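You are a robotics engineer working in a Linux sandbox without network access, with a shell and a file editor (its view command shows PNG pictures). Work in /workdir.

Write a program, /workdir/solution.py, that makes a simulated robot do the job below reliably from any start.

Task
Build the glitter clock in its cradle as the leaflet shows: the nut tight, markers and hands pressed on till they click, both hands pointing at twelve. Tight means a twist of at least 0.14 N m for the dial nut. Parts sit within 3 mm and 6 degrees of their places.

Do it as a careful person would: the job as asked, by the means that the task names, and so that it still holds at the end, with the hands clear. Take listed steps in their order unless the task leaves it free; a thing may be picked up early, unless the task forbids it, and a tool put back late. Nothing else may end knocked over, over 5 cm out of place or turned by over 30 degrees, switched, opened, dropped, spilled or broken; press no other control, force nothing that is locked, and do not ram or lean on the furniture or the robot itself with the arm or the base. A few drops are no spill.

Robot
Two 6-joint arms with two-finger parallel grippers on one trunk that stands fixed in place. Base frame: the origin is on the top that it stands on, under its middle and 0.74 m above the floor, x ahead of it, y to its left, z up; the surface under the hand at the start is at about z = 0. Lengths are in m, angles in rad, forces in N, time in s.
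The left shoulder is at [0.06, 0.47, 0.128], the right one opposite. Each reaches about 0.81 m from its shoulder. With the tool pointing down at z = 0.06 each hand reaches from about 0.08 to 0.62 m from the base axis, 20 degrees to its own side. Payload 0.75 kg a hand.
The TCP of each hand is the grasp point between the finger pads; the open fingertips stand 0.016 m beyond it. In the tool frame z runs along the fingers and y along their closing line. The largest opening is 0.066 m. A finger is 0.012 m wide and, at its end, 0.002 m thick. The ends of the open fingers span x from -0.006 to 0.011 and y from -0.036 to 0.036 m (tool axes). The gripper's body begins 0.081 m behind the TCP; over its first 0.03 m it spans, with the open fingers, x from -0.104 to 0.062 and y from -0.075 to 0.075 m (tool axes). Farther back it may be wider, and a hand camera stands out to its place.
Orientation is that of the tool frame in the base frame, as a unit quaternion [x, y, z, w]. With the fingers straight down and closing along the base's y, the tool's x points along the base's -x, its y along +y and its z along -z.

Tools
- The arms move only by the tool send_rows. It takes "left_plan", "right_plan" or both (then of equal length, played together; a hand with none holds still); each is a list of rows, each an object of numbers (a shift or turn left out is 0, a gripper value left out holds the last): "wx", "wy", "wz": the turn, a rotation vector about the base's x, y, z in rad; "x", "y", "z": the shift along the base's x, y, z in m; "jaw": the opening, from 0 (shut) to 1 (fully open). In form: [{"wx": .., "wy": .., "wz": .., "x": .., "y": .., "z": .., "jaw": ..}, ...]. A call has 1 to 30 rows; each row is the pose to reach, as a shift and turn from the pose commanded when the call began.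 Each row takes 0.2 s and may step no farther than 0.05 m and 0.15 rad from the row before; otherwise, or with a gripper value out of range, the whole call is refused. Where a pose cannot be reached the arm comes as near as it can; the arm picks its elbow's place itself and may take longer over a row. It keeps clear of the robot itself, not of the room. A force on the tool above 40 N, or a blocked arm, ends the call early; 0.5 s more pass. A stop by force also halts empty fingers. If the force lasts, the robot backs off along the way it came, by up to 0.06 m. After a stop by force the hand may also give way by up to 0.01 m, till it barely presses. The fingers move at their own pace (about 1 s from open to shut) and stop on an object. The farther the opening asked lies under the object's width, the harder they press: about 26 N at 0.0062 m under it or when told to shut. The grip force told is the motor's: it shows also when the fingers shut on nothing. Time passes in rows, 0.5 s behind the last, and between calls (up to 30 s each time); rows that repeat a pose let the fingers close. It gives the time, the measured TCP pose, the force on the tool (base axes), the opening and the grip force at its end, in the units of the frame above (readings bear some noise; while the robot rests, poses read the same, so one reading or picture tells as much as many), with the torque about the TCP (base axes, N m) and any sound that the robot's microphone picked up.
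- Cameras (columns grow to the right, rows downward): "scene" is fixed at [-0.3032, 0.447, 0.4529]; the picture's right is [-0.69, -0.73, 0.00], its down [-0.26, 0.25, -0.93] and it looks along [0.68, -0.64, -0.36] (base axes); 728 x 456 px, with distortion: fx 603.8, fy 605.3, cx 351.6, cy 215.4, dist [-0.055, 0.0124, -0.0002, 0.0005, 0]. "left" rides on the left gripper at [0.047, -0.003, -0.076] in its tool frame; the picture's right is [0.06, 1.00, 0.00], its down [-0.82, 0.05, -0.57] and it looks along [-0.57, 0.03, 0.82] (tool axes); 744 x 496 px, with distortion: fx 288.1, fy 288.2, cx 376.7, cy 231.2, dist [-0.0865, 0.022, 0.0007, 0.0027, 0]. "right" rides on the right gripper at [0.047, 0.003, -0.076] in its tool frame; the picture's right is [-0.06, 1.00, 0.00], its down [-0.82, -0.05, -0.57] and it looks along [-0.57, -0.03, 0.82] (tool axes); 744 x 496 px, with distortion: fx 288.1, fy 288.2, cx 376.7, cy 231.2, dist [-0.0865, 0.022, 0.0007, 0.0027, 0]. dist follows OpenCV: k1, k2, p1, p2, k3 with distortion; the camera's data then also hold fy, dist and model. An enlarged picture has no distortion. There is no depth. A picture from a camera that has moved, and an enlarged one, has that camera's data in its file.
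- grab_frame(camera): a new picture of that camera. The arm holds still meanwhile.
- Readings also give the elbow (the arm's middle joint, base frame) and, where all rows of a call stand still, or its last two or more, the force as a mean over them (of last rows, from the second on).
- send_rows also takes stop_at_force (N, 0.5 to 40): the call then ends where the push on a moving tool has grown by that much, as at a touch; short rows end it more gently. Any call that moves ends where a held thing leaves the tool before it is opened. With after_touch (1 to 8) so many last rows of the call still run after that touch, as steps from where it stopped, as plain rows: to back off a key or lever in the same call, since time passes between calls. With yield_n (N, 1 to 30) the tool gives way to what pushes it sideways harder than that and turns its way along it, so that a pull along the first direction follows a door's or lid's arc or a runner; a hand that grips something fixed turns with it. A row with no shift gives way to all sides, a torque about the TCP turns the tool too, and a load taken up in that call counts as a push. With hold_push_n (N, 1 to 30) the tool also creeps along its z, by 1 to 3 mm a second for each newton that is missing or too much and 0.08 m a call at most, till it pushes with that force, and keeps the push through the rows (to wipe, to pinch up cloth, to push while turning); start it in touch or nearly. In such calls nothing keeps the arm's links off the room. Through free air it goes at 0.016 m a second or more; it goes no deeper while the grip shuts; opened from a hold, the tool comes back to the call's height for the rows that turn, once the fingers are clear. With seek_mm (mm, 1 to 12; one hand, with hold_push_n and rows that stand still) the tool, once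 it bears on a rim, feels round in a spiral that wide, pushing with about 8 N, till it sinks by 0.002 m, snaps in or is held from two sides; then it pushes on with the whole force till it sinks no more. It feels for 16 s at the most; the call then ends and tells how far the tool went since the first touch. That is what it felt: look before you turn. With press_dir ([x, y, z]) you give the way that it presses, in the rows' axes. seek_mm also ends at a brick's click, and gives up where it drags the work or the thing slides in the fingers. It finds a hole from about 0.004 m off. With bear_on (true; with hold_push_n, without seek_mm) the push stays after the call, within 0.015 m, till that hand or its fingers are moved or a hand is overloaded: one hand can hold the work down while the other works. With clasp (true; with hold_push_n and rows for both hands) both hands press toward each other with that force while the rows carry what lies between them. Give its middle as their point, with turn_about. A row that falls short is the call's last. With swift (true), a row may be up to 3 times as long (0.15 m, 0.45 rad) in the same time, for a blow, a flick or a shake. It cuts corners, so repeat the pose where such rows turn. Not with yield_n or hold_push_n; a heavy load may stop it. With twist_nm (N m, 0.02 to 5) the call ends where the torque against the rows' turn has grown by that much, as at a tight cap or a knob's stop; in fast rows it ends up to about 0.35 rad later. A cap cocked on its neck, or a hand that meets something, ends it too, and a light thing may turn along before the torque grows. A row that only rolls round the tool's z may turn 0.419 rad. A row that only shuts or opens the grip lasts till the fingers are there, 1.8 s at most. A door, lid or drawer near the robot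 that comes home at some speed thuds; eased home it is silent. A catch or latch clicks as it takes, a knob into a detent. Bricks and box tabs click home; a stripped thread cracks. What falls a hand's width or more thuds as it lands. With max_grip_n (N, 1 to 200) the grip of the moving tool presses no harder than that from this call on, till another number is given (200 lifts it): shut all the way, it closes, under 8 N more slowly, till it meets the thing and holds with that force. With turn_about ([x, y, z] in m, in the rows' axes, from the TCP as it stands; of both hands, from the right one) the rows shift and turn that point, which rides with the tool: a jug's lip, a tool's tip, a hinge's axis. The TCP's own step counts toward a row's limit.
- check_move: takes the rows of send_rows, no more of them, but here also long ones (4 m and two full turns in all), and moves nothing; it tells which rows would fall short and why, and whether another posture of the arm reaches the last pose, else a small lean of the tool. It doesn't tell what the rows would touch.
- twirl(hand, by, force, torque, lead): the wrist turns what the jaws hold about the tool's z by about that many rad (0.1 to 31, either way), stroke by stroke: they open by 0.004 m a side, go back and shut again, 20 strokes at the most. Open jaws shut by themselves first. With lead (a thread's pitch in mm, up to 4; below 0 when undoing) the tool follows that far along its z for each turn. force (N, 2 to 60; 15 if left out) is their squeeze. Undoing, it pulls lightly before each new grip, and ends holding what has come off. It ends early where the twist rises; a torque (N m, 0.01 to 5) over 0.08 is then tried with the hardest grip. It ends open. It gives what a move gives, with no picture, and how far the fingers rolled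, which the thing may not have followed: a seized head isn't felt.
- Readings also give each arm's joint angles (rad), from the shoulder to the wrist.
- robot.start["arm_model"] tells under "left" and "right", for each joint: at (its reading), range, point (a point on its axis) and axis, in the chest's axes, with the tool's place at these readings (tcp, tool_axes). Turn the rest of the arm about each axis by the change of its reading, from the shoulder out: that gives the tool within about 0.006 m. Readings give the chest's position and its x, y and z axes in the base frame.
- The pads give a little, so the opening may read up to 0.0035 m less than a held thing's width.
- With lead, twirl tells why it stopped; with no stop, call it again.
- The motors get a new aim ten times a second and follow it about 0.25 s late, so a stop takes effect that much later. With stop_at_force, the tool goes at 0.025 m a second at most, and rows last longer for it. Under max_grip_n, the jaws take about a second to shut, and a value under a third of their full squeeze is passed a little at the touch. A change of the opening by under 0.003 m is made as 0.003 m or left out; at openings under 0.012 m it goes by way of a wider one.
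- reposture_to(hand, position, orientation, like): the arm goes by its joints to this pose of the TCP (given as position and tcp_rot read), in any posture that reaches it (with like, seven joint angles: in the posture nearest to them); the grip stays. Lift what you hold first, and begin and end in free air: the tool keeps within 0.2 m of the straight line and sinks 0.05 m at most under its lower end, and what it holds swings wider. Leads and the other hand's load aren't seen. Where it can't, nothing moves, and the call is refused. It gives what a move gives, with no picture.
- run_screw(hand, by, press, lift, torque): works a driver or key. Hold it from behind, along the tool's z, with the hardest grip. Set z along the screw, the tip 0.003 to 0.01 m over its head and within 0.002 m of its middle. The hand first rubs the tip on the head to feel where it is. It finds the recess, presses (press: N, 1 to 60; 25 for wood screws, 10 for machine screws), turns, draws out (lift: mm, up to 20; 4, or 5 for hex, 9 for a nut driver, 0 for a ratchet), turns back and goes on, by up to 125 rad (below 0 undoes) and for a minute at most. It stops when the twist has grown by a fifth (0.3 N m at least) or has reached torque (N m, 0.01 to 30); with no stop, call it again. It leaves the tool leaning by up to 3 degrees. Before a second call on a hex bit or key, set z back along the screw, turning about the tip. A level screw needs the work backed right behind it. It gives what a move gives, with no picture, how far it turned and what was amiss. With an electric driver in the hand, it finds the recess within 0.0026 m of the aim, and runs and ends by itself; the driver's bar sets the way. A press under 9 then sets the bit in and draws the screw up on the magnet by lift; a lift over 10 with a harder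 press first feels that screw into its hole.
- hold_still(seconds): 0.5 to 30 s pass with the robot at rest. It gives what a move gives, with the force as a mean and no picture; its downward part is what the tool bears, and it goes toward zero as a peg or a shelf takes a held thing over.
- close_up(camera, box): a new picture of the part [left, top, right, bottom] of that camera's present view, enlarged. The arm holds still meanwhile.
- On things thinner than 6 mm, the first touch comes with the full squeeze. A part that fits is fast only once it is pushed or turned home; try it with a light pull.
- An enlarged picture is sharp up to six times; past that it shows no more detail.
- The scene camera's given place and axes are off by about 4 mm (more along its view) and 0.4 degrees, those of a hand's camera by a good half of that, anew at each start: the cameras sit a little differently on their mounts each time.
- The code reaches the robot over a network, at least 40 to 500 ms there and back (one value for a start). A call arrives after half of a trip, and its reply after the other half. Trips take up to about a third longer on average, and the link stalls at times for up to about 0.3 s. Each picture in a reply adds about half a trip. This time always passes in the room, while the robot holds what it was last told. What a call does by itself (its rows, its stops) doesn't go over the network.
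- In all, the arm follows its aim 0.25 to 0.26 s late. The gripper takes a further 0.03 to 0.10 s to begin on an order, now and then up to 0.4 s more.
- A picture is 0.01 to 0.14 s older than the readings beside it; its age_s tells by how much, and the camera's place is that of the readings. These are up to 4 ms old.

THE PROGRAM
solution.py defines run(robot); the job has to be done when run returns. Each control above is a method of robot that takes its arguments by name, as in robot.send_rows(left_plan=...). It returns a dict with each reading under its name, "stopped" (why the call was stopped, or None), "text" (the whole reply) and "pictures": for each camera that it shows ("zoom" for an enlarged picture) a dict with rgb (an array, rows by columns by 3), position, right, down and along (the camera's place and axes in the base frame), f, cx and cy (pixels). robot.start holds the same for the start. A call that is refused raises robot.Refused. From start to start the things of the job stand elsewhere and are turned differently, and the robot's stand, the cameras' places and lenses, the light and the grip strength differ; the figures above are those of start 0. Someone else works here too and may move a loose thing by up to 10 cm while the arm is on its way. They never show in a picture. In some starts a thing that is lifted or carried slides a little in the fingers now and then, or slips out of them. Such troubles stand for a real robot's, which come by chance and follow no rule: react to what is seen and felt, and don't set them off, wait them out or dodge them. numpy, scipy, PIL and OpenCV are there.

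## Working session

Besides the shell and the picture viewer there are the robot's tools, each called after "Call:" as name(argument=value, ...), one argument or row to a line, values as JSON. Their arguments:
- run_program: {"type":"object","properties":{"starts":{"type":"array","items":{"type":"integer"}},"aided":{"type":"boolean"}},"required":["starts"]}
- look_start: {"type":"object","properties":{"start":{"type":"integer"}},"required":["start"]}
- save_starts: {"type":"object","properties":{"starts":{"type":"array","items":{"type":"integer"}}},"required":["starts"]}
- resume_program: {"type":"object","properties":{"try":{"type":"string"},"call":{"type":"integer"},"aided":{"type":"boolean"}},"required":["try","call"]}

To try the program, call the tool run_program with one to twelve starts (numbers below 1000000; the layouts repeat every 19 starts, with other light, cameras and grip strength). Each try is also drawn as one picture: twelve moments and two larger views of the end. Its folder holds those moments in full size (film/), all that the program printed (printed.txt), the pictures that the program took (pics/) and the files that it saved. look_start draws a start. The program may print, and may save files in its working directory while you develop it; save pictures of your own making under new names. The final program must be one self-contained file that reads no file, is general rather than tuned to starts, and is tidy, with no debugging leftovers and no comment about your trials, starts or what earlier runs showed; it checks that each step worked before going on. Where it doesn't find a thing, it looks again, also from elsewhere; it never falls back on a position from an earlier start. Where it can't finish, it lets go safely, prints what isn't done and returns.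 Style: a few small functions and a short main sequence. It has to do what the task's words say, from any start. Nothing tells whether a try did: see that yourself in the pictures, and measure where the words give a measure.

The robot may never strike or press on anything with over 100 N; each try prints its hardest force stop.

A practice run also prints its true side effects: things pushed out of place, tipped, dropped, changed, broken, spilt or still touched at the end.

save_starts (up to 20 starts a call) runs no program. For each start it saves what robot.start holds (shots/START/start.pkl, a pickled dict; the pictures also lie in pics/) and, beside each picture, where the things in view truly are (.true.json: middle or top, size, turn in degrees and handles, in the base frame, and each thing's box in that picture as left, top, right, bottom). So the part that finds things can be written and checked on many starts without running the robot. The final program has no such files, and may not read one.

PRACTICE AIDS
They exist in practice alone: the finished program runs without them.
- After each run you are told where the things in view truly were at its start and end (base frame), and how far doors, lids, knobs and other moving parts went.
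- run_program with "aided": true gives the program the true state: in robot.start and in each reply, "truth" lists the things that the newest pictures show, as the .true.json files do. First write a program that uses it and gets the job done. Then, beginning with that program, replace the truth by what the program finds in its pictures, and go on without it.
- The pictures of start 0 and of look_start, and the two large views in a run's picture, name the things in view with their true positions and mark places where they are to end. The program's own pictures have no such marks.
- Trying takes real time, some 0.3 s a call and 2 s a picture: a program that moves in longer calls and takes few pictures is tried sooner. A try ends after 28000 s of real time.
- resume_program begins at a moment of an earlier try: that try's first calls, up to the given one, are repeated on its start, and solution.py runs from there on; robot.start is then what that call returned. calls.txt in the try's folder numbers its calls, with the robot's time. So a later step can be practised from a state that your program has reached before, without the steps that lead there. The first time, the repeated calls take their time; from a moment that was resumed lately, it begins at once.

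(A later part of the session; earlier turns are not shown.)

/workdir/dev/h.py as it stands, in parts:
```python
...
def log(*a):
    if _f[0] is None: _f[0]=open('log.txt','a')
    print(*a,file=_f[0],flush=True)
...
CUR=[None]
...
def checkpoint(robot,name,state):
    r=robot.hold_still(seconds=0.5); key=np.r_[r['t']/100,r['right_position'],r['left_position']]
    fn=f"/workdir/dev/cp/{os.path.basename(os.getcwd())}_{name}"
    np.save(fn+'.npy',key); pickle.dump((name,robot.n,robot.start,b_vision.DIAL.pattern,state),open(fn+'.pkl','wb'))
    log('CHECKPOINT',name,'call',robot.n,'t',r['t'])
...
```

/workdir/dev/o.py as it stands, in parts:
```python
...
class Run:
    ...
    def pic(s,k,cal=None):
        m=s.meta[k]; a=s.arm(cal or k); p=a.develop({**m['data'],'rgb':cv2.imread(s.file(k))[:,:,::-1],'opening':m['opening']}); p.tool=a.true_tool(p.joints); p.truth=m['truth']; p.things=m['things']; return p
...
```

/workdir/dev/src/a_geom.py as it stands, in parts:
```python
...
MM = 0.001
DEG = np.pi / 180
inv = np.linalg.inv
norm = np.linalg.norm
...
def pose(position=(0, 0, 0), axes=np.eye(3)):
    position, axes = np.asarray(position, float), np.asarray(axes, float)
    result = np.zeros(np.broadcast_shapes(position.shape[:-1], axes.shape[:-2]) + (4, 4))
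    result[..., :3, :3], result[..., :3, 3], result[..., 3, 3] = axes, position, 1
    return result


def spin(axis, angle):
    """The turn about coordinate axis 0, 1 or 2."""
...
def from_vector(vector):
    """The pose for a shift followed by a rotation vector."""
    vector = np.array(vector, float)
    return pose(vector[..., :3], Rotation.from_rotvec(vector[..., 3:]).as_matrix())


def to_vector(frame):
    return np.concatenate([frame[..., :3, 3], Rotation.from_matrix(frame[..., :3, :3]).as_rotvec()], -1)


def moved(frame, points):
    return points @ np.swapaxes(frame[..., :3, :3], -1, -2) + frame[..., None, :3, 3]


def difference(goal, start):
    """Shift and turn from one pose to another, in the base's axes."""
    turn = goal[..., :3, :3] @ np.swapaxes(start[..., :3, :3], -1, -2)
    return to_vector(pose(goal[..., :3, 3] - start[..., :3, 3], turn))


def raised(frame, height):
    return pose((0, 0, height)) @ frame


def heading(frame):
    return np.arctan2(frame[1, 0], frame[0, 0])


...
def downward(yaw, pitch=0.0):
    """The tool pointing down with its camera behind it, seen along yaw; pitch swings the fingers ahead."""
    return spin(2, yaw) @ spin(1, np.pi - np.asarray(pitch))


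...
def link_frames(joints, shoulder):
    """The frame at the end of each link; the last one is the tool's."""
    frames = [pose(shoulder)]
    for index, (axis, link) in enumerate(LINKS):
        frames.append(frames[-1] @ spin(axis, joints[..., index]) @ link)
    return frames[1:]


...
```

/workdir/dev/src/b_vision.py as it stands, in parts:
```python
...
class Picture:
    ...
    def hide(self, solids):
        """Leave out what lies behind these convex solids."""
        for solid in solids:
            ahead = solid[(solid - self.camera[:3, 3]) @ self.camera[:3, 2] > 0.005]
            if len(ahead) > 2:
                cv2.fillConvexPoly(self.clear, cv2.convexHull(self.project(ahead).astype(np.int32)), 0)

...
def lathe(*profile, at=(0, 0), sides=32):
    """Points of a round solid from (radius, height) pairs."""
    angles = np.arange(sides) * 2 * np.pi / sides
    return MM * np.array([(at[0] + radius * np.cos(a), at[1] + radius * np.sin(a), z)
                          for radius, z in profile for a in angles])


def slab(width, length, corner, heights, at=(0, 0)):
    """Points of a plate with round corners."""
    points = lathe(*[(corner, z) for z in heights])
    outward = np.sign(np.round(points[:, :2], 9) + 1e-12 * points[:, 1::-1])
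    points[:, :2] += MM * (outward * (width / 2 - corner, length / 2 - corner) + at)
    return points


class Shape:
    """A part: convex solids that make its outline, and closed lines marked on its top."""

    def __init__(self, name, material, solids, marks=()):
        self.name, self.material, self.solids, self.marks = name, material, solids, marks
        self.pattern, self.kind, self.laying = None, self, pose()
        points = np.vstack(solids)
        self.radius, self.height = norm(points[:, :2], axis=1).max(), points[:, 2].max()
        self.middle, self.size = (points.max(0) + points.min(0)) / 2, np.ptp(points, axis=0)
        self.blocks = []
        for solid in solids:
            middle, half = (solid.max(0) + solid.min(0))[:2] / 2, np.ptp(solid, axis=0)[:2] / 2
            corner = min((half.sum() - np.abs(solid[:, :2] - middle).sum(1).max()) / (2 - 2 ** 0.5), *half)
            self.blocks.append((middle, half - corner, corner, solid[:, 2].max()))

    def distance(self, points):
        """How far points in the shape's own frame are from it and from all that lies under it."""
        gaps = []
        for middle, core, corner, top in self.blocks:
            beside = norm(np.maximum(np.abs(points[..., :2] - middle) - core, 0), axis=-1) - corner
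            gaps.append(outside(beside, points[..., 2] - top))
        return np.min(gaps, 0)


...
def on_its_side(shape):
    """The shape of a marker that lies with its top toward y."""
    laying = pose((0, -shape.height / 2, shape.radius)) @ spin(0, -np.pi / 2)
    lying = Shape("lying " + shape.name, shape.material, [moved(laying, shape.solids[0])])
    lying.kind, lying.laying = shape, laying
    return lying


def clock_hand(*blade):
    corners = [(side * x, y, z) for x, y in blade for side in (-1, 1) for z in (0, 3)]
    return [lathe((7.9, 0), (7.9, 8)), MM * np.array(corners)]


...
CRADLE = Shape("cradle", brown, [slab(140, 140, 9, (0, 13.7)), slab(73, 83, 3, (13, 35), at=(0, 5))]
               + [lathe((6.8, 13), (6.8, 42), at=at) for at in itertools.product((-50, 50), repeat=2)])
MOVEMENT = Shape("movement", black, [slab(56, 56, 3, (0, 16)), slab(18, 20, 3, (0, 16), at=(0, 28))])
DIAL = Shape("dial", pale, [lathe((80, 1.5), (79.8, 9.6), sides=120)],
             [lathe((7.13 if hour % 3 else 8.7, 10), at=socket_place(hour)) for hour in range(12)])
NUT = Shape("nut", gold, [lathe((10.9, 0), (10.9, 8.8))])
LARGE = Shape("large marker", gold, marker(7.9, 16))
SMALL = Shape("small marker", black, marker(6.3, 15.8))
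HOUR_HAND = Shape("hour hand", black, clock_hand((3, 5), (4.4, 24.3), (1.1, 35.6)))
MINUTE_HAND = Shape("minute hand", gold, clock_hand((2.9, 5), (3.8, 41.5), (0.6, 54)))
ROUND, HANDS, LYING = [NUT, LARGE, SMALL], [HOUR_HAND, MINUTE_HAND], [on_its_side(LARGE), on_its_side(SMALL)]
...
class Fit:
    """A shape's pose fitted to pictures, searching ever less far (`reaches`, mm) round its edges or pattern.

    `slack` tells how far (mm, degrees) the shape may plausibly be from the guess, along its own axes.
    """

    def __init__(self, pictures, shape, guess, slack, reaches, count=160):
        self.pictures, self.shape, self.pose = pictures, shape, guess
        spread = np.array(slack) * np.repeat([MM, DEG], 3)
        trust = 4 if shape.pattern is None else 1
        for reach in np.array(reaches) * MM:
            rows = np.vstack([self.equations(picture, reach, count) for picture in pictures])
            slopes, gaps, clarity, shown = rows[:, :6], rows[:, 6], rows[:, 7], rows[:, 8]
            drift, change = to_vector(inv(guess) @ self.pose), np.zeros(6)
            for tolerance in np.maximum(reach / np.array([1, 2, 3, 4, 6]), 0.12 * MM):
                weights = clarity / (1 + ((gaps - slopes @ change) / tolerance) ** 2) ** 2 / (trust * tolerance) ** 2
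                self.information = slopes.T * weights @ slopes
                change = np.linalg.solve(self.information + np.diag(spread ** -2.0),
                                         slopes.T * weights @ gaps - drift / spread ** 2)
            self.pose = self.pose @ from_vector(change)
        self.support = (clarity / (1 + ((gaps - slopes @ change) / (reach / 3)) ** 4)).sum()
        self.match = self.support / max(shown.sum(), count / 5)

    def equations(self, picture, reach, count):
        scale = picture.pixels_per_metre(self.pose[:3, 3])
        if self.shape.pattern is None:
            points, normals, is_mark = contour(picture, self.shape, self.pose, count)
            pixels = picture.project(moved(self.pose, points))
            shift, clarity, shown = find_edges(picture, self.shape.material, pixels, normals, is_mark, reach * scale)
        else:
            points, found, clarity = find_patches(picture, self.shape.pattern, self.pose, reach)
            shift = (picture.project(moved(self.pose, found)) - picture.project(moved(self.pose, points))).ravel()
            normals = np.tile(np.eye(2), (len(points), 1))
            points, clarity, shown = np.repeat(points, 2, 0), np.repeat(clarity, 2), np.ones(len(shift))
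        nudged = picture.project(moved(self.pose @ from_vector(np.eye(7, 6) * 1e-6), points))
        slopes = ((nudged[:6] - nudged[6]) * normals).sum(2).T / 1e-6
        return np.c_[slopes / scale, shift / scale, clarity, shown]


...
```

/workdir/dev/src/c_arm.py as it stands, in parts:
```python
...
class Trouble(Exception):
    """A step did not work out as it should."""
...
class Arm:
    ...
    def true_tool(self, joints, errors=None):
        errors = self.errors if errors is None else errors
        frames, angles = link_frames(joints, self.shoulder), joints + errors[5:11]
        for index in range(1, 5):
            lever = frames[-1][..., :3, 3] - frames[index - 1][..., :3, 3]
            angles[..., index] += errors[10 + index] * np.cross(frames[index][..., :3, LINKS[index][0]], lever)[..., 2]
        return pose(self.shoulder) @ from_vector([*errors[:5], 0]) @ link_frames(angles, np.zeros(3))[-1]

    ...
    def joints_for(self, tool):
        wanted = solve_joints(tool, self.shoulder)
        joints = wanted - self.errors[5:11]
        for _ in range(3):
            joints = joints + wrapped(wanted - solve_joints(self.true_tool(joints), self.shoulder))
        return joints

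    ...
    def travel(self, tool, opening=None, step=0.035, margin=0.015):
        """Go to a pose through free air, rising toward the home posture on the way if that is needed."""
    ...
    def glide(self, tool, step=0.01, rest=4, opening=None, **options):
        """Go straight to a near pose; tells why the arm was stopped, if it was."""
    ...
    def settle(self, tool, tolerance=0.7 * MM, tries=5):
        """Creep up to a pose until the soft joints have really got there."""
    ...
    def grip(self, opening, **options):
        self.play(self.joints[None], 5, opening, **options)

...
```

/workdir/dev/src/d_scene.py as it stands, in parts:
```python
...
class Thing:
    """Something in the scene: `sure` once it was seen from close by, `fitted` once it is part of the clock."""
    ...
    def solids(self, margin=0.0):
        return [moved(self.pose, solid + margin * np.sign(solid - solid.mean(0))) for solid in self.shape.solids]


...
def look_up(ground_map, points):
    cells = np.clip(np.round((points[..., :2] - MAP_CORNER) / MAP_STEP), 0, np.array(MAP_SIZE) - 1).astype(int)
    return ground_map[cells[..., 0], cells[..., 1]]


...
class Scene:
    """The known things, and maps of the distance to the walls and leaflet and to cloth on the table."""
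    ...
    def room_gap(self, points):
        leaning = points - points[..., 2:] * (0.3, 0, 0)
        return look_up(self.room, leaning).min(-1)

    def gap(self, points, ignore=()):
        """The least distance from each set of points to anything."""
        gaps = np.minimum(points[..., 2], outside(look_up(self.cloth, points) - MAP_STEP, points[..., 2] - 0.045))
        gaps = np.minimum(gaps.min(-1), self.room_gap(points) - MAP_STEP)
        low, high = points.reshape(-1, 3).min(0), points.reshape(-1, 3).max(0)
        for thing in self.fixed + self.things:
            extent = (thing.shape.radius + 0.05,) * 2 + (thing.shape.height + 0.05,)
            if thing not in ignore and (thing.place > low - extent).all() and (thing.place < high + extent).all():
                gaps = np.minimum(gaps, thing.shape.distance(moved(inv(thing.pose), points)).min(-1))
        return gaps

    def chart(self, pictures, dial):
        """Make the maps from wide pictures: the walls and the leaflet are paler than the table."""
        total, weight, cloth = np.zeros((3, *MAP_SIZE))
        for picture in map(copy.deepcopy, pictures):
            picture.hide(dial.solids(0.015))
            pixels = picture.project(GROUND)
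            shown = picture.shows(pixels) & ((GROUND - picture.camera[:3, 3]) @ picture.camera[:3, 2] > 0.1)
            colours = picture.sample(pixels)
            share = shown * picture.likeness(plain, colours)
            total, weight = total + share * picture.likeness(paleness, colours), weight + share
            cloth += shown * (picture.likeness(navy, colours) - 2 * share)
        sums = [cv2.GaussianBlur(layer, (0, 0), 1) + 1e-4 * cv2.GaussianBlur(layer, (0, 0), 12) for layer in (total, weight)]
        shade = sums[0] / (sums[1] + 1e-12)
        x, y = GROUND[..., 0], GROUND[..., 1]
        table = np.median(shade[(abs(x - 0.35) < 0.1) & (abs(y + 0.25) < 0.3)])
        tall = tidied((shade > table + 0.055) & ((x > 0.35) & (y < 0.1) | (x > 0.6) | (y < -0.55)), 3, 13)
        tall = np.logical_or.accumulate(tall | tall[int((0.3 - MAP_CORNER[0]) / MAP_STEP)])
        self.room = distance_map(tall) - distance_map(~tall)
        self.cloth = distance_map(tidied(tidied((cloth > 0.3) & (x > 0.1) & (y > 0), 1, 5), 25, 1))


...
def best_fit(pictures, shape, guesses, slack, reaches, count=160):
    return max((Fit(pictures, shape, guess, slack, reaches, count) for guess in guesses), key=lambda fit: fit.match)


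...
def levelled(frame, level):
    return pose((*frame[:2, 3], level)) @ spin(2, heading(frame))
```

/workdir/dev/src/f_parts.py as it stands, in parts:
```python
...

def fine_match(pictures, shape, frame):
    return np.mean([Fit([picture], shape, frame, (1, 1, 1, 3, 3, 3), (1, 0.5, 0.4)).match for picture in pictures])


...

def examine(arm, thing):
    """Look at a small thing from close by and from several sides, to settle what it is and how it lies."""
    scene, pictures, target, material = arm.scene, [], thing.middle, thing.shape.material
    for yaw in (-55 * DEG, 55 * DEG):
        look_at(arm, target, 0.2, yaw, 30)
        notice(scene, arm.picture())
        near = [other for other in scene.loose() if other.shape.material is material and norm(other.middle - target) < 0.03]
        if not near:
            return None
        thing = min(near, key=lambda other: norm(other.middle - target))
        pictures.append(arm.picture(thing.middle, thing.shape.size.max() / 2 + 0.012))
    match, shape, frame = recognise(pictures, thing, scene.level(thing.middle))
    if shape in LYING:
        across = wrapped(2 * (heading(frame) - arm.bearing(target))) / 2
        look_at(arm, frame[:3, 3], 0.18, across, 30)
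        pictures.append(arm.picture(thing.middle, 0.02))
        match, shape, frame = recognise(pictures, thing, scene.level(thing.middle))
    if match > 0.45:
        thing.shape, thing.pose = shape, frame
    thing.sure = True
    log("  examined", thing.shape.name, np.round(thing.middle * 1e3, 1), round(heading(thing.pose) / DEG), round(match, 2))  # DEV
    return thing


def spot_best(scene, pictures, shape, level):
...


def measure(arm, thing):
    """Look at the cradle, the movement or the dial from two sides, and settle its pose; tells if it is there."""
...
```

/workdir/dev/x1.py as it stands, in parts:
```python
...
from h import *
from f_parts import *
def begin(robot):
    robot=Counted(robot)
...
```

View /tmp/m1.png

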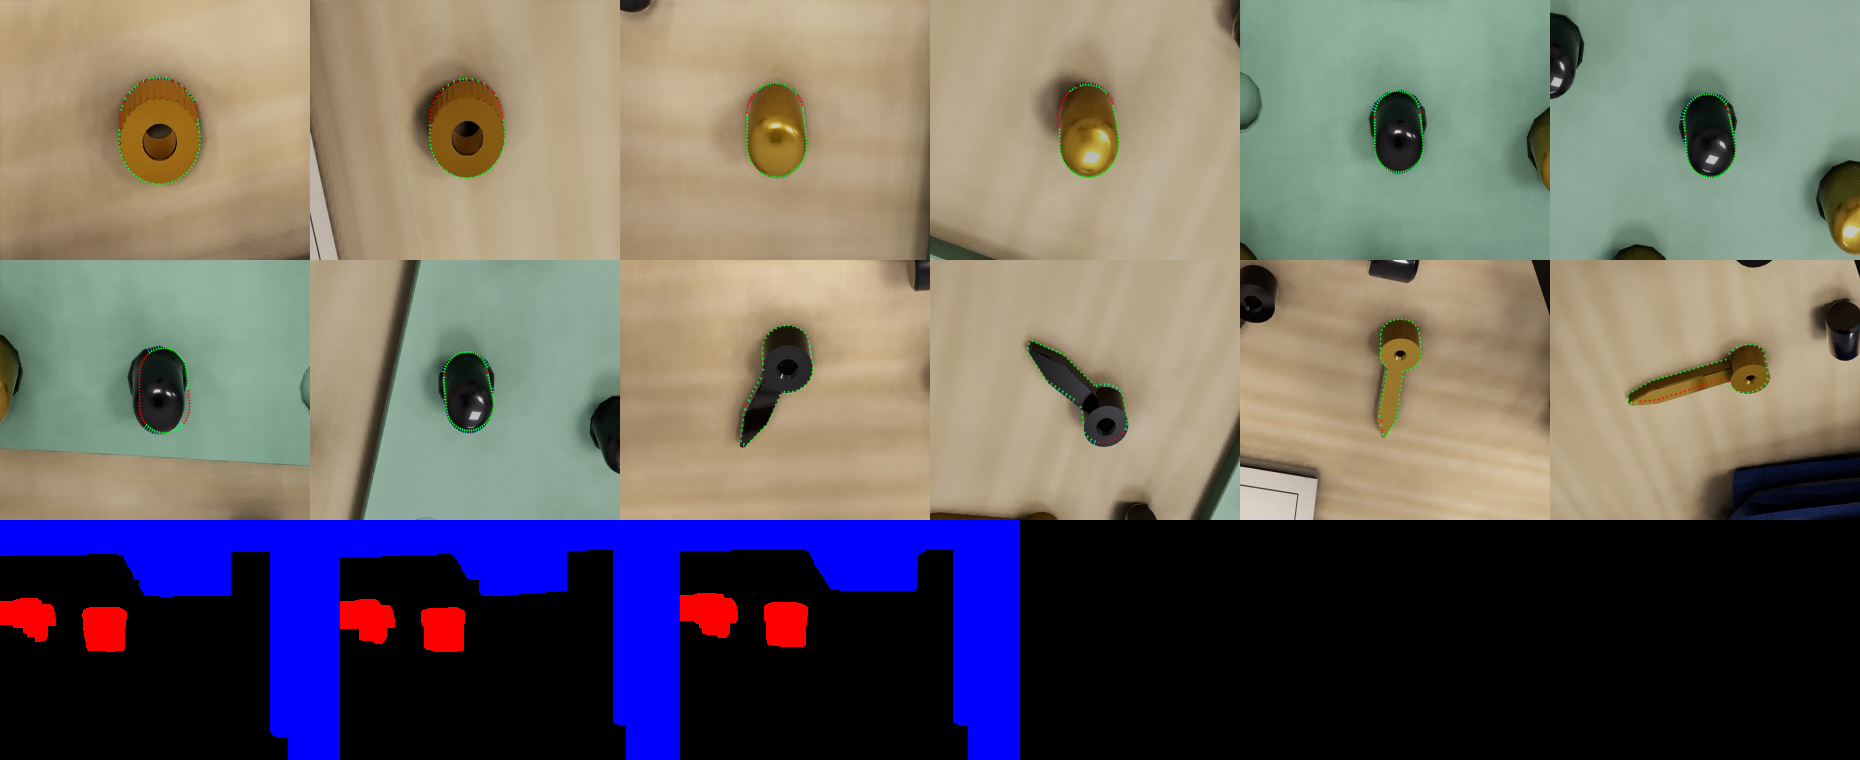

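```bash
cd /workdir/dev; export OMP_NUM_THREADS=1; python3 - <<'E'
p='src/b_vision.py'; s=open(p).read()
a=s.index('class Shape:'); b=s.index('    def distance(self')
s=s[:a]+'''class Shape:
    """A part: convex solids that make its outline, closed lines marked on its top, and solids of another colour.

    A part in another attitude is a shape of its own, which knows its `kind` and how that is laid in it.
    """

    def __init__(self, name, material, solids, marks=(), extras=(), kind=None, laying=pose()):
        self.name, self.material, self.solids, self.marks = name, material, solids, marks
        self.bulk, self.kind, self.laying, self.pattern = [*solids, *extras], kind or self, laying, None
        points = np.vstack(solids)
        self.radius, self.height = norm(points[:, :2], axis=1).max(), points[:, 2].max()
        self.middle, self.size = (points.max(0) + points.min(0)) / 2, np.ptp(points, axis=0)
        self.blocks = []
        for solid in self.bulk:
            middle, half = (solid.max(0) + solid.min(0))[:2] / 2, np.ptp(solid, axis=0)[:2] / 2
            corner = min((half.sum() - np.abs(solid[:, :2] - middle).sum(1).max()) / (2 - 2 ** 0.5), *half)
            self.blocks.append((middle, half - corner, corner, solid[:, 2].max()))

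'''+s[b:]
s=s.replace('''    lying = Shape("lying " + shape.name, shape.material, [moved(laying, shape.solids[0])])
    lying.kind, lying.laying = shape, laying
    return lying
''','''    return Shape("lying " + shape.name, shape.material, [moved(laying, shape.solids[0])], kind=shape, laying=laying)
''')
s=s.replace("for z in (0, 3)]\n    return [lathe((7.9, 0), (7.9, 8))","for z in (0, 3.8)]\n    return [lathe((7.9, 0), (7.9, 8))")
s=s.replace('''slab(18, 20, 3, (0, 16), at=(0, 28))])''','''slab(18, 20, 3, (0, 16), at=(0, 28))],
                 extras=[lathe((4, 16), (4, 48.5))])''')
s=s.replace('''HOUR_HAND = Shape(''','''POCKETED = Shape("small marker in a pocket", black, [*SMALL.solids, lathe((7.5, 2.9), (7.5, 3))], kind=SMALL)
HOUR_HAND = Shape(''')
s=s.replace('''    `slack` tells how far (mm, degrees) the shape may plausibly be from the guess, along its own axes.
    """

    def __init__(self, pictures, shape, guess, slack, reaches, count=160):
        self.pictures, self.shape, self.pose = pictures, shape, guess
''','''    `slack` tells how far (mm, degrees) the shape may plausibly be from the guess, along the axes of `pivot`,
    a frame fixed to the shape.
    """

    def __init__(self, pictures, shape, guess, slack, reaches, count=160, pivot=pose()):
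        self.pictures, self.shape, self.pose, self.pivot = pictures, shape, guess, pivot
''')
s=s.replace("to_vector(inv(guess) @ self.pose), np.zeros(6)","to_vector(inv(guess @ pivot) @ self.pose @ pivot), np.zeros(6)")
s=s.replace("            self.pose = self.pose @ from_vector(change)\n","            self.pose = self.changed(change)\n")
s=s.replace("moved(self.pose @ from_vector(np.eye(7, 6) * 1e-6), points)","moved(self.changed(np.eye(7, 6) * 1e-6), points)")
s=s.replace('''    def equations(self''','''    def changed(self, change):
        return self.pose @ self.pivot @ from_vector(change) @ inv(self.pivot)

    def equations(self''')
open(p,'w').write(s)
p='src/d_scene.py'; s=open(p).read()
s=s.replace("for solid in self.shape.solids]\n","for solid in self.shape.bulk]\n")
s=s.replace("(thing.shape.height + 0.05,)","(0.1,)")
open(p,'w').write(s)
p='src/f_parts.py'; s=open(p).read()
a=s.index('def fine_match'); b=s.index('def examine')
s=s[:a]+'''def likelihood(pictures, shape, frame):
    """How well each picture on its own shows this shape at about this pose, roughly and in detail."""
    rough = [Fit([picture], shape, frame, (1.5, 1.5, 1.5, 3, 3, 3), (2.5, 1.5, 1.5), 80) for picture in pictures]
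    fine = [Fit(fit.pictures, shape, fit.pose, (1, 1, 1, 3, 3, 3), (1, 0.5, 0.4)) for fit in rough]
    return np.mean([fit.match for fit in rough + fine])


def recognise(pictures, thing, level):
    """The part and pose that explain best what these close pictures show of a thing, and how well."""
    slack, found = (5, 5, 1.5, 10 if level else 1, 1, 25), []
    for shape in ROUND + HANDS + LYING + [POCKETED] * (level > 0):
        if shape.material is thing.shape.material:
            count = 8 if shape in LYING else 4 if shape in HANDS else 1
            guesses = [pose((*thing.middle[:2], level)) @ spin(2, heading(thing.pose) + 2 * np.pi * turn / count)
                       @ pose(-shape.middle * (1, 1, 0)) for turn in range(count)]
            best = best_fit(pictures, shape, guesses, slack, (6, 4, 2.5, 1.5, 1), 80).pose
            found += [(likelihood(pictures, shape, frame), shape, frame)
                      for frame in [best] + [best @ spin(2, np.pi)] * (shape in LYING)]
    log("   recognise", [(entry[1].name, float(round(entry[0], 2))) for entry in found])  # DEV
    return max(found, key=lambda entry: entry[0])


'''+s[b:]
s=s.replace("    if match > 0.45:\n        thing.shape","    if match > 0.35:\n        thing.shape")
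open(p,'w').write(s)
E
cat > src/g_skills.py <<'E'
from f_parts import *  # DEV


# ---------------------------------------------------------------- taking and putting down

HOVER = 0.03
# How each part is held, in mm: where the fingertips go, its width there, and the opening to come with.
GRIPS = {MOVEMENT: ((0, 0, 10), 56, 66), DIAL: ((76.15, 0, 5), 8.5, 17.5), NUT: ((0, 2.8, 2), 21.8, 33),
         LARGE: ((0, 0, 7.5), 15.8, 27), SMALL: ((0, 0, 7.5), 12.6, 24),
         HOUR_HAND: ((0, 0, 2), 15.8, 27), MINUTE_HAND: ((0, 0, 2), 15.8, 27)}


def turns(count):
    return spin(2, np.arange(count) * 2 * np.pi / count)


def grasps(shape, pitches):
    """Tool poses for gripping a part, in the frame of its kind, and what each one costs."""
    point, pitches = np.array(GRIPS[shape.kind][0]) * MM, np.array(pitches) * DEG
    if shape in LYING:
        leans = np.array([0, 10, 20, 27, 34, 40, 46]) * DEG
        tools = pose((0, 0, shape.radius)) @ spin(0, -leans)[:, None] @ turns(2) @ pose((0, 0, -2 * MM)) @ downward(np.pi / 2)
        return (inv(shape.laying) @ tools).reshape(-1, 4, 4), np.repeat(((leans - 35 * DEG) / (20 * DEG)) ** 2, 2)
    flips = turns(2 if shape is DIAL else 1)
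    tools = (turns(4 if shape is DIAL else 24 if shape.kind in ROUND else 2)[:, None, None] @ pose(point)
             @ flips[:, None] @ downward(-np.pi / 2, pitches))
    return tools.reshape(-1, 4, 4), np.resize((pitches / (15 * DEG)) ** 2, tools.size // 16)


def plan(arm, thing, goals, goal_costs=0.0, pitches=(0,), ignore=()):
    """The best grasp of a thing together with the best of its goal poses for that grasp, or None."""
    def awkwardness(tools):
        opening = GRIPS[thing.shape.kind][2] * MM
        return sum(arm.awkwardness(raised(tools, height), opening, (thing, *ignore)) for height in (0, HOVER))

    tools, costs = grasps(thing.shape, pitches)
    costs, best = costs + awkwardness(thing.pose @ thing.shape.laying @ tools), (np.inf, None)
    for index in costs.argsort()[:14]:
        if costs[index] < best[0]:
            totals = costs[index] + goal_costs + awkwardness(goals @ tools[index])
            if totals.min() < best[0]:
                best = totals.min(), (tools[index], goals[totals.argmin()])
    log("  plan", thing.shape.name, arm.side, np.round(best[0], 1))  # DEV
    return best[1]


def check_hold(arm, picture):
    """Measure in a picture how the load sits in the fingers."""
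    shape, tool = arm.load, arm.true_tool(picture.joints)
    if arm.width < GRIPS[shape][1] * MM / 2:
        arm.load = None
        raise Trouble(f"the {shape.name} has slipped out of the fingers")
    slack = (3, 1, 3, 6, 6, 6) if shape is DIAL else (2, 0.4, 1.2, 1.5, 4, 3)
    fit = Fit([picture], shape, tool @ arm.hold, slack, (4, 2.5, 1.5, 1, 0.7), pivot=inv(arm.hold))
    log("   hold", np.round(to_vector(inv(tool) @ fit.pose @ inv(arm.hold)) * 1e3, 1), round(fit.match, 2), arm.width)  # DEV
    arm.hold = inv(tool) @ fit.pose


def look_at_load(arm):
    picture = arm.picture((arm.tool @ arm.hold @ pose(arm.load.middle))[:3, 3], arm.load.size.max() / 2 + 0.008)
    check_hold(arm, picture)


def take(arm, thing, grasp):
    """Go over a thing, look once more where it is, grip it and lift it."""
    shape, (_, width, opening) = thing.shape, GRIPS[thing.shape.kind]
    grasp = shape.laying @ grasp
    arm.travel(raised(thing.pose @ grasp, HOVER), opening * MM)
    picture = arm.picture(thing.middle, shape.size.max() / 2 + 0.012)
    fit = Fit([picture], shape, thing.pose, (3, 3, 0.7, 1, 1, 5), (4, 2.5, 1.5, 1))
    log("   hover", np.round(difference(fit.pose, thing.pose) * 1e3, 1), round(fit.match, 2))  # DEV
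    thing.sure = False
    if fit.match < 0.35:
        raise Trouble(f"the {shape.name} is no longer where it was")
    thing.pose = fit.pose
    tool = thing.pose @ grasp
    arm.glide(raised(tool, 0.013))
    arm.settle(raised(tool, 0.013), MM)
    arm.glide(tool, step=0.005)
    arm.settle(tool, MM, 2)
    arm.grip(0)
    log("   gripped", arm.width, np.round(difference(arm.tool, tool) * 1e3, 1))  # DEV
    if abs(arm.width / MM - width + 1) > 3:
        arm.grip(opening * MM)
        arm.glide(raised(tool, HOVER))
        raise Trouble(f"the fingers did not get hold of the {shape.name}")
    arm.load, arm.hold = shape.kind, inv(arm.tool) @ thing.pose @ shape.laying
    arm.hold[1, 3] += (inv(grasp)[1, 3] - (inv(arm.tool) @ thing.pose)[1, 3])
    arm.scene.things.remove(thing)
    arm.glide(raised(arm.tool, HOVER), step=0.006)
    look_at_load(arm)


def let_go(arm):
    """Open the fingers and lift them clear; the load becomes a thing of the scene again."""
    thing, arm.load = Thing(arm.load, arm.tool @ arm.hold), None
    arm.scene.things.append(thing)
    arm.grip(GRIPS[thing.shape][2] * MM)
    arm.glide(raised(arm.tool, HOVER), step=0.006)
    return thing


def carry(arm, goal, height):
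    arm.travel(raised(goal, height) @ inv(arm.hold), step=0.025)


def aim(arm, base, seat, heights):
    """Hold the load right over its seat on the base, by looking at both from ever lower heights."""
    for height in heights:
        arm.settle(raised(base.pose @ seat, height) @ inv(arm.hold))
        look_at_load(arm)
        picture = arm.picture((base.pose @ seat)[:3, 3], 0.1 if base.shape is CRADLE else 0.06)
        picture.hide(Thing(arm.load, arm.tool @ arm.hold).solids(MM))
        fit = Fit([picture], base.shape, base.pose, (4, 4, 1.5, 0.5, 0.5, 3), (5, 2.5, 1), 300)
        log("   aim", np.round(difference(fit.pose, base.pose) * 1e3, 1), round(fit.match, 2), round(fit.support))  # DEV
        if fit.match < 0.3:
            base.sure = False
            raise Trouble(f"the {base.shape.name} is no longer where it was")
        base.pose = fit.pose
    arm.settle(raised(base.pose @ seat, heights[-1]) @ inv(arm.hold))
E
python3 - <<'E'
p='/workdir/dev/x1.py'; s=open(p).read()
s=s.replace("from f_parts import *","from g_skills import *")
s+='''
def tr(robot,name,k=0):
    robot.grab_frame(camera='scene'); T=robot.truth
    L=T if isinstance(T,list) else [x for v in T.values() for x in v]
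    for x in L:
        if name in x.get('name',''): log('   TRUTH',{a:b for a,b in x.items() if a not in('box',)})
def st_(arm,goal,tag=''):
    log('  ',tag,'off',np.round(difference(arm.tool@arm.hold,goal)*1e3,1),'F',arm.reply.get(arm.side+'_mean force',arm.force),'T',arm.reply[arm.side+'_torque'],'w',arm.width)
'''
open(p,'w').write(s)
E
cat > ../solution.py <<'E'
import sys; sys.path.insert(0,'/workdir/dev')
from x1 import *
def run(robot):
    robot,name,st=begin(robot); globals().update(st)
    for t in(cradle,movement,cradle):
        if not measure(R,t): measure(R,t)
    checkpoint(robot,'measured',st)
    seat=pose((0,0,.027))
    g,goal=plan(R,movement,(cradle.pose@seat)[None])
    take(R,movement,g)
    carry(R,goal,.035)
    aim(R,cradle,seat,(.03,.013))
    checkpoint(robot,'over',st)
    goal=cradle.pose@seat
    for h in(.009,.006,.003,0,-.002,-.004):
        R.glide(raised(goal,h)@inv(R.hold),step=.003); st_(R,goal,h); log(R.reply['text'][-200:])
    t=let_go(R); R.picture(); log(robot.truth)
    measure(R,t); log(np.round(difference(t.pose,cradle.pose)*1e3,1))
E
```

```text
(no output)
```

Call:
run_program(
  starts=[0],
  aided=true,
)

```text
start 0: the program crashed; ended at 119 s after 60 calls; force stops 0; side effects: none; picture: runs/020_start0/film.png
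truly, at the start (base frame, m): clock cradle middle [0.404, -0.241, 0.021], turned -178.0 degrees; clock movement middle [0.113, -0.256, 0.024], turned -76.0 degrees; glitter clock dial middle [0.408, -0.453, 0.05], turned -84.0 degrees; dial nut middle [0.437, -0.04, 0.005], turned -122.0 degrees; small hour marker middle [0.192, 0.111, 0.007], turned 105.0 degrees; small hour marker middle [0.308, 0.034, 0.012], turned -90.0 degrees; large hour marker middle [0.308, 0.079, 0.012], turned -90.0 degrees; small hour marker middle [0.353, 0.034, 0.012], turned -90.0 degrees; small hour marker middle [0.263, -0.011, 0.012], turned -90.0 degrees; large hour marker middle [0.308, -0.056, 0.012], turned -90.0 degrees; small hour marker middle [0.236, -0.134, 0.007], turned 20.0 degrees; small hour marker middle [0.308, -0.011, 0.012], turned -90.0 degrees; large hour marker middle [0.317, -0.142, 0.008], turned 90.0 degrees; small hour marker middle [0.482, 0.025, 0.007], turned -17.0 degrees; small hour marker middle [0.278, -0.198, 0.007], turned -131.0 degrees; large hour marker middle [0.113, -0.051, 0.008], turned 40.0 degrees
truly, at the end (base frame, m): clock cradle middle [0.404, -0.241, 0.021], turned -178.0 degrees; clock movement middle [0.113, -0.256, 0.024], turned -76.0 degrees; glitter clock dial middle [0.408, -0.453, 0.05], turned -84.0 degrees; dial nut middle [0.437, -0.04, 0.005], turned -122.0 degrees; small hour marker middle [0.192, 0.111, 0.007], turned 105.0 degrees; small hour marker middle [0.308, 0.034, 0.012], turned -90.0 degrees; large hour marker middle [0.308, 0.079, 0.012], turned -90.0 degrees; small hour marker middle [0.353, 0.034, 0.012], turned -90.0 degrees; small hour marker middle [0.263, -0.011, 0.012], turned -90.0 degrees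; large hour marker middle [0.308, -0.056, 0.012], turned -90.0 degrees; small hour marker middle [0.236, -0.134, 0.007], turned 20.0 degrees; small hour marker middle [0.308, -0.011, 0.012], turned -90.0 degrees; large hour marker middle [0.317, -0.142, 0.008], turned 90.0 degrees; small hour marker middle [0.482, 0.025, 0.007], turned -17.0 degrees; small hour marker middle [0.278, -0.198, 0.007], turned -131.0 degrees; large hour marker middle [0.113, -0.051, 0.008], turned 40.0 degrees
Traceback (most recent call last):
  File "solution.py", line 9, in run
    g,goal=plan(R,movement,(cradle.pose@seat)[None])
    ^^^^^^
TypeError: cannot unpack non-iterable NoneType object
```

```bash
cd /workdir/runs; grep -v "^  pic\|adjust\|  view\|^gold\|^black" 020_start0/log.txt | cut -c1-400 | head -90
```

```text
dial [ 0.4105 -0.455   0.0463 -0.0299  0.0099 -1.51  ] 0.6884371341381796
[  0.0621   0.0688  -1.697   -0.4396   0.7353   0.5284   5.8564 -16.4604   7.7314  -3.7285 -49.2935   2.3206  -1.1996  -1.0594  -0.4235  -1.9708  -2.898    2.6381
   0.6153  -0.8593  -1.3048] [ 0.4136 -0.4523  0.045   0.     -0.     -1.4604]
cradle [ 0.4085 -0.24   -0.0001 -0.0031 -0.002  -3.1005] 0.9383045980419836
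movement [ 0.1143 -0.2575  0.001   0.012  -0.0065 -1.3318] 0.8796092685882868
tray [ 0.3128  0.0127 -0.0017  0.0022 -0.0002  0.0037] 0.9969889205643518
CHECKPOINT cal call 39 t 81.5
  measured cradle [ 408.8 -239.8    0.1] -177.7 0.81
  measured movement [ 113.4 -256.5   -0.2] -76.0 0.72
  measured cradle [ 408.9 -239.7    0.2] -177.7 0.78
CHECKPOINT measured call 60 t 118.4
  plan movement right inf
```

```bash
cd /workdir/dev; export OMP_NUM_THREADS=1; cat >> o.py <<'E'
def load(name):
    n,c,start,DIAL.pattern,st=pickle.load(open(f'/workdir/dev/cp/{name}.pkl','rb')); return st
E
cat > t24.py <<'E'
from o import *
globals().update(load('020_start0_measured'))
for t in scene.things: print(t.shape.name,t.middle*1e3)
T,c=grasps(MOVEMENT,(0,))
for X in (movement.pose,cradle.pose@pose((0,0,.027))):
    J=R.joints_for(X@T); print(J, R.gap(J,.066,(movement,)))
E
python3 t24.py
```

```text
dial [ 413.6158 -452.3247   50.5482]
cradle [ 408.8856 -239.692    21.1978]
movement [ 118.2291 -255.2731    7.821 ]
tray [312.8161  12.7426   6.95  ]
unknown [117.3233 -50.4349   8.    ]
unknown [268.2917  -9.9777   8.    ]
unknown [502.2885  70.5165   8.    ]
unknown [313.8857  81.4059   8.    ]
unknown [483.6985  24.1446   8.    ]
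unknown [196.9883 110.2275   8.    ]
unknown [313.7865  35.293    8.    ]
unknown [356.2118  39.1845   8.    ]
unknown [ 242.2428 -135.9698    8.    ]
unknown [ 285.1603 -198.8116    8.    ]
unknown [311.5595  -6.6404   8.    ]
unknown [442.0173 -40.7743   8.    ]
unknown [310.9195 -50.9057   8.    ]
unknown [ 321.6096 -140.8415    8.    ]
unknown [ 410.194  -110.3524    8.    ]
[[ 1.3386 -0.1972  0.9673 -0.0106  0.8157 -1.9952]
 [ 1.3161 -0.1888  0.9587 -0.0106  0.8158  1.1239]] [0.0098 0.0098]
[[ 0.5895  0.3217  0.1679 -0.0095  1.094  -0.9711]
 [ 0.578   0.3133  0.1811 -0.0095  1.0892  2.1591]] [0.002 0.002]
```

```bash
cd /workdir/dev; export OMP_NUM_THREADS=1; cat >> t24.py <<'E'
print(plan(R,movement,(cradle.pose@pose((0,0,.027)))[None]))
for X in (movement.pose,cradle.pose@pose((0,0,.027))):
  for h in (0,.03): print(R.awkwardness(raised(X@T,h),.066,(movement,)), R.gap(R.joints_for(raised(X@T,h)),.066,(movement,)))
E
python3 t24.py | tail -7
```

```text
 [ 0.578   0.3133  0.1811 -0.0095  1.0892  2.1591]] [0.002 0.002]
  plan movement right inf
None
[0.2385 0.0778] [0.0098 0.0098]
[inf inf] [-0.015 -0.015]
[2.56   2.8725] [0.002 0.002]
[0.     0.3124] [0.032 0.032]
```

```bash
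cd /workdir/dev; export OMP_NUM_THREADS=1; cat >> t24.py <<'E'
J=R.joints_for(raised(movement.pose@T,.03)); print(J); el=(link_frames(J,R.shoulder)[1]@pose((-UPPER_ARM[0],0,0)))[:,:3,3]; print(el, scene.room_gap(el[:,None]))
print([ (round(y,2),float(look_up(scene.room,np.array([-.1,y,0])).round(3))) for y in np.arange(-.7,-.5,.02)])
print([ (round(y,2),float(look_up(scene.room,np.array([.3,y,0])).round(3))) for y in np.arange(-.7,-.5,.02)])
E
python3 t24.py | tail -6
```

```text
[[ 1.3386 -0.2813  0.9172 -0.0103  0.9499 -1.9956]
 [ 1.3162 -0.2723  0.9089 -0.0103  0.949   1.1235]]
[[ 0.0408 -0.5511  0.4162]
 [ 0.0397 -0.5481  0.4169]] [0.02 0.02]
[(np.float64(-0.7), -0.0689999982714653), (np.float64(-0.68), -0.05299999937415123), (np.float64(-0.66), -0.03999999910593033), (np.float64(-0.64), -0.03500000014901161), (np.float64(-0.62), -0.03099999949336052), (np.float64(-0.6), -0.028999999165534973), (np.float64(-0.58), -0.014999999664723873), (np.float64(-0.56), 0.009999999776482582), (np.float64(-0.54), 0.029999999329447746), (np.float64(-0.52), 0.05000000074505806)]
[(np.float64(-0.7), -0.13500000536441803), (np.float64(-0.68), -0.11500000208616257), (np.float64(-0.66), -0.0949999988079071), (np.float64(-0.64), -0.07500000298023224), (np.float64(-0.62), -0.054999999701976776), (np.float64(-0.6), -0.03500000014901161), (np.float64(-0.58), -0.014999999664723873), (np.float64(-0.56), 0.009999999776482582), (np.float64(-0.54), 0.029999999329447746), (np.float64(-0.52), 0.05000000074505806)]
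```

```bash
cd /workdir/dev; export OMP_NUM_THREADS=1; python3 - <<'E'
p='src/d_scene.py'; s=open(p).read()
s=s.replace("((x > 0.35) & (y < 0.1) | (x > 0.6) | (y < -0.55)), 3, 13)","((x > 0.35) & (y < 0.1) | (x > 0.6) | (x > 0.25) & (y < -0.55)), 3, 13)")
open(p,'w').write(s)
E
cat > t25.py <<'E'
from o import *
for name in ('019_start1','019_start15','020_start0'):
    r=Run(name); S=[r.pic(k,20) for k in range(1,9)]; scene=Scene(); DIAL.pattern=None
    f=spot_best(scene,S,DIAL,.045); dial=Thing(DIAL,levelled(f.pose,.045)); scene.chart(S,dial)
    print([float(look_up(scene.room,np.array([x,-.55,0])).round(3)) for x in (-.2,0,.2,.3,.4,.5)])
f='cp/020_start0_measured.pkl'; d=pickle.load(open(f,'rb')); d[4]['scene'].room=scene.room
CUR[0]=None
import h
class Dummy:
    def __reduce__(s): return (h._robot,())
d[4]['L'].robot=d[4]['R'].robot=Dummy(); pickle.dump(d,open(f,'wb'))
E
python3 t25.py; cd ..; python3 - <<'E'
s=open('solution.py').read()
a=s.index("    for t in(cradle"); b=s.index("    seat=")
open('solution.py','w').write(s[:a]+s[b:])
E
```

```text
[0.0949999988079071, 0.0949999988079071, 0.0949999988079071, 0.09099999815225601, 0.09000000357627869, 0.09000000357627869]
[0.08500000089406967, 0.08500000089406967, 0.08500000089406967, 0.08500000089406967, 0.08500000089406967, 0.08299999684095383]
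[0.0949999988079071, 0.0949999988079071, 0.0949999988079071, 0.0949999988079071, 0.0949999988079071, 0.0949999988079071]
```

Call:
resume_program(
  try="020_start0",
  call=60,
  aided=true,
)

```text
start 0: the program ran to its end; ended at 193 s after 36 calls; force stops 0; side effects: none; picture: runs/021_start0/film.png
truly, at the start (base frame, m): clock cradle middle [0.404, -0.241, 0.021], turned -178.0 degrees; clock movement middle [0.113, -0.256, 0.024], turned -76.0 degrees; glitter clock dial middle [0.408, -0.453, 0.05], turned -84.0 degrees; dial nut middle [0.437, -0.04, 0.005], turned -122.0 degrees; small hour marker middle [0.192, 0.111, 0.007], turned 105.0 degrees; small hour marker middle [0.308, 0.034, 0.012], turned -90.0 degrees; large hour marker middle [0.308, 0.079, 0.012], turned -90.0 degrees; small hour marker middle [0.353, 0.034, 0.012], turned -90.0 degrees; small hour marker middle [0.263, -0.011, 0.012], turned -90.0 degrees; large hour marker middle [0.308, -0.056, 0.012], turned -90.0 degrees; small hour marker middle [0.236, -0.134, 0.007], turned 20.0 degrees; small hour marker middle [0.308, -0.011, 0.012], turned -90.0 degrees; large hour marker middle [0.317, -0.142, 0.008], turned 90.0 degrees; small hour marker middle [0.482, 0.025, 0.007], turned -17.0 degrees; small hour marker middle [0.278, -0.198, 0.007], turned -131.0 degrees; large hour marker middle [0.113, -0.051, 0.008], turned 40.0 degrees
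truly, at the end (base frame, m): clock cradle middle [0.377, -0.25, 0.021], turned 173.0 degrees; clock movement middle [0.379, -0.255, 0.058], turned 172.0 degrees; glitter clock dial middle [0.408, -0.453, 0.05], turned -84.0 degrees; dial nut middle [0.437, -0.04, 0.005], turned -122.0 degrees; small hour marker middle [0.192, 0.111, 0.007], turned 105.0 degrees; small hour marker middle [0.308, 0.034, 0.012], turned -90.0 degrees; large hour marker middle [0.308, 0.079, 0.012], turned -90.0 degrees; small hour marker middle [0.353, 0.034, 0.012], turned -90.0 degrees; small hour marker middle [0.263, -0.011, 0.012], turned -90.0 degrees; large hour marker middle [0.308, -0.056, 0.012], turned -90.0 degrees; small hour marker middle [0.236, -0.134, 0.007], turned 20.0 degrees; small hour marker middle [0.308, -0.011, 0.012], turned -90.0 degrees; large hour marker middle [0.317, -0.142, 0.008], turned 90.0 degrees; small hour marker middle [0.482, 0.025, 0.007], turned -17.0 degrees; small hour marker middle [0.278, -0.198, 0.007], turned -131.0 degrees; large hour marker middle [0.113, -0.051, 0.008], turned 40.0 degrees
```

```bash
cd /workdir/runs; grep -v "^  pic\|adjust\|  view\|^gold\|^black" 021_start0/log.txt | cut -c1-330 | head -90
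```

```text
RESTORED /workdir/dev/cp/020_start0_measured.npy 0.0008000000000000229
  plan movement right 3.0
   hover [-0.1 -0.  -0.   1.1 -1.4 -0.6] 0.71
   settle [ 1.1  0.4 -1.1 -2.4  7.3  0.2]
   settle [ 0.7  0.4  0.4  2.3 -0.2  2.2]
   settle [-0.7 -1.3 -0.2 -1.5 -2.1 -1.4]
   settle [-0.3 -0.6 -0.1 -1.5 -2.1  0.5]
   gripped 0.0549 [ 0.6  0.3  0.  -0.5  1.9 -0.5]
   hold [ 0.1 -0.3  0.4 -1.2  4.3 -0.7] 0.94 0.0549
   settle [ 3.  -0.9 -0.  27.2 -5.4 -2. ]
   settle [-2.2 -0.5  0.9  1.9  3.4  6.5]
   settle [ 1.3 -0.3  0.9 -3.7 -4.9 -4.8]
   settle [ 0.   1.3  0.4  6.2  2.  -4.8]
   settle [-0.2 -1.2 -1.4 -5.2 -0.8  3.6]
   hold [ 0.   0.   0.1 -2.3 -2.4 -0.3] 0.58 0.0549
   aim [ 0.6 -0.  -0.2  0.5  0.2  0.4] 0.75 45
   settle [  0.1  -0.2 -16.7  -4.1  -0.    0.9]
   settle [ 0.4 -0.6 -2.2  1.6 -0.   1.2]
   settle [ 1.3  1.3  0.9  3.1 -1.4 -1.5]
   settle [-0.5 -0.1 -0.  -1.2 -2.8  1.2]
   hold [-0.   0.1  0.1 -2.5 -1.5 -2.3] 0.49 0.0549
   aim [-0.2  0.1  0.   0.8  0.8 -0.9] 0.71 43
   settle [-0.6 -0.1  0.1 -1.8 -4.6 -2. ]
CHECKPOINT over call 85 t 167.9
   0.009 off [ 1.   0.4  9.5  4.5 -3.9  3.2] F [-1.3  0.1 -1.2] T [-0.03, 0.0, 0.02] w 0.0549
elbow: [0.1818, -0.3889, 0.3967]
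right joints allow a turn about the tool's z of: [4.014, -2.094]
chest position: [0.0001, -0.0, 0.1279]
chest axes: [[1.0, 0.0, 0.0], [0.0, 1.0, 0.0], [0.0, 0.0, 1.0]]
   0.006 off [ 1.2  0.   8.2 -2.5 -8.1 -1.1] F [-2.5 -0.8  1.9] T [-0.05, -0.22, 0.04] w 0.0549
 [0.1821, -0.388, 0.3961]
right joints allow a turn about the tool's z of: [4.014, -2.094]
chest position: [0.0001, -0.0, 0.1279]
chest axes: [[1.0, 0.0, 0.0001], [0.0, 1.0, 0.0], [-0.0001, 0.0, 1.0]]
   0.003 off [ 1.2  0.3  6.8  8.7 -5.4 -1.1] F [-0.6  0.3  7. ] T [0.05, -0.14, -0.08] w 0.0549
82, -0.389, 0.396]
right joints allow a turn about the tool's z of: [4.014, -2.094]
chest position: [0.0001, -0.0, 0.1279]
chest axes: [[1.0, 0.0, 0.0001], [0.0, 1.0, -0.0001], [-0.0001, 0.0001, 1.0]]
   0 off [  1.7   0.8   5.9   4.5 -15.2  -1.2] F [-2.9 -3.3  9.6] T [0.23, -0.4, -0.06] w 0.0552
82, -0.389, 0.396]
right joints allow a turn about the tool's z of: [4.014, -2.094]
chest position: [0.0001, -0.0, 0.1279]
chest axes: [[1.0, 0.0, 0.0002], [0.0, 1.0, -0.0001], [-0.0002, 0.0001, 1.0]]
   -0.002 off [  1.4   1.2   4.1   8.7 -11.   -1.1] F [-3.3 -2.  18.5] T [-0.22, -0.24, -0.02] w 0.0554
28, -0.388, 0.396]
right joints allow a turn about the tool's z of: [4.014, -2.094]
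chest position: [0.0001, -0.0, 0.1279]
chest axes: [[1.0, 0.0, 0.0003], [0.0, 1.0, -0.0002], [-0.0003, 0.0002, 1.0]]
   -0.004 off [  1.3   1.8   2.    8.7 -11.   -1.2] F [-7.9 -4.5 19.3] T [0.02, -0.4, -0.06] w 0.0557
, -0.3881, 0.3948]
right joints allow a turn about the tool's z of: [4.014, -2.094]
chest position: [0.0001, -0.0, 0.1279]
chest axes: [[1.0, 0.0, 0.0003], [0.0, 1.0, -0.0002], [-0.0003, 0.0002, 1.0]]
[{'name': 'clock cradle', 'centre': [0.404, -0.241, 0.021], 'size': [0.14, 0.14, 0.042], 'yaw': -178.0, 'tilt': 0, 'foot_top_z': [0.0, 0.042]}, {'name': 'clock movement', 'centre': [0.403, -0.246, 0.054], 'size': [0.056, 0.066, 0.048], 'yaw': -178.0, 'tilt': 1, 'foot_top_z': [0.029, 0.079]}, {'name': 'glitter clock dial', 'centr
[  1.3   1.8  29.    8.7 -11.   -1.2]
```

```bash
cd /workdir/dev; grep "^  pic" ../runs/021_start0/log.txt | tr '\n' ';'; tail -3 ../runs/021_start0/log.txt | cut -c1-300; python3 o.py 021 4 460 1 2 3 4 6 7 8
```

```text
  pic 1 call 63 t 126.3;  pic 2 call 70 t 140.9;  pic 3 call 78 t 158.6;  pic 4 call 79 t 158.6;  pic 5 call 83 t 165.7;  pic 6 call 84 t 165.7;  pic 7 call 94 t 187.1;  pic 8 call 96 t 192.3;[{'name': 'clock cradle', 'centre': [0.404, -0.241, 0.021], 'size': [0.14, 0.14, 0.042], 'yaw': -178.0, 'tilt': 0, 'foot_top_z': [0.0, 0.042]}, {'name': 'clock movement', 'centre': [0.403, -0.246, 0.054], 'size': [0.056, 0.066, 0.048], 'yaw': -178.0, 'tilt': 1, 'foot_top_z': [0.029, 0.079]}, {'name'
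  pic 8 call 96 t 192.3
[  1.3   1.8  29.    8.7 -11.   -1.2]
```

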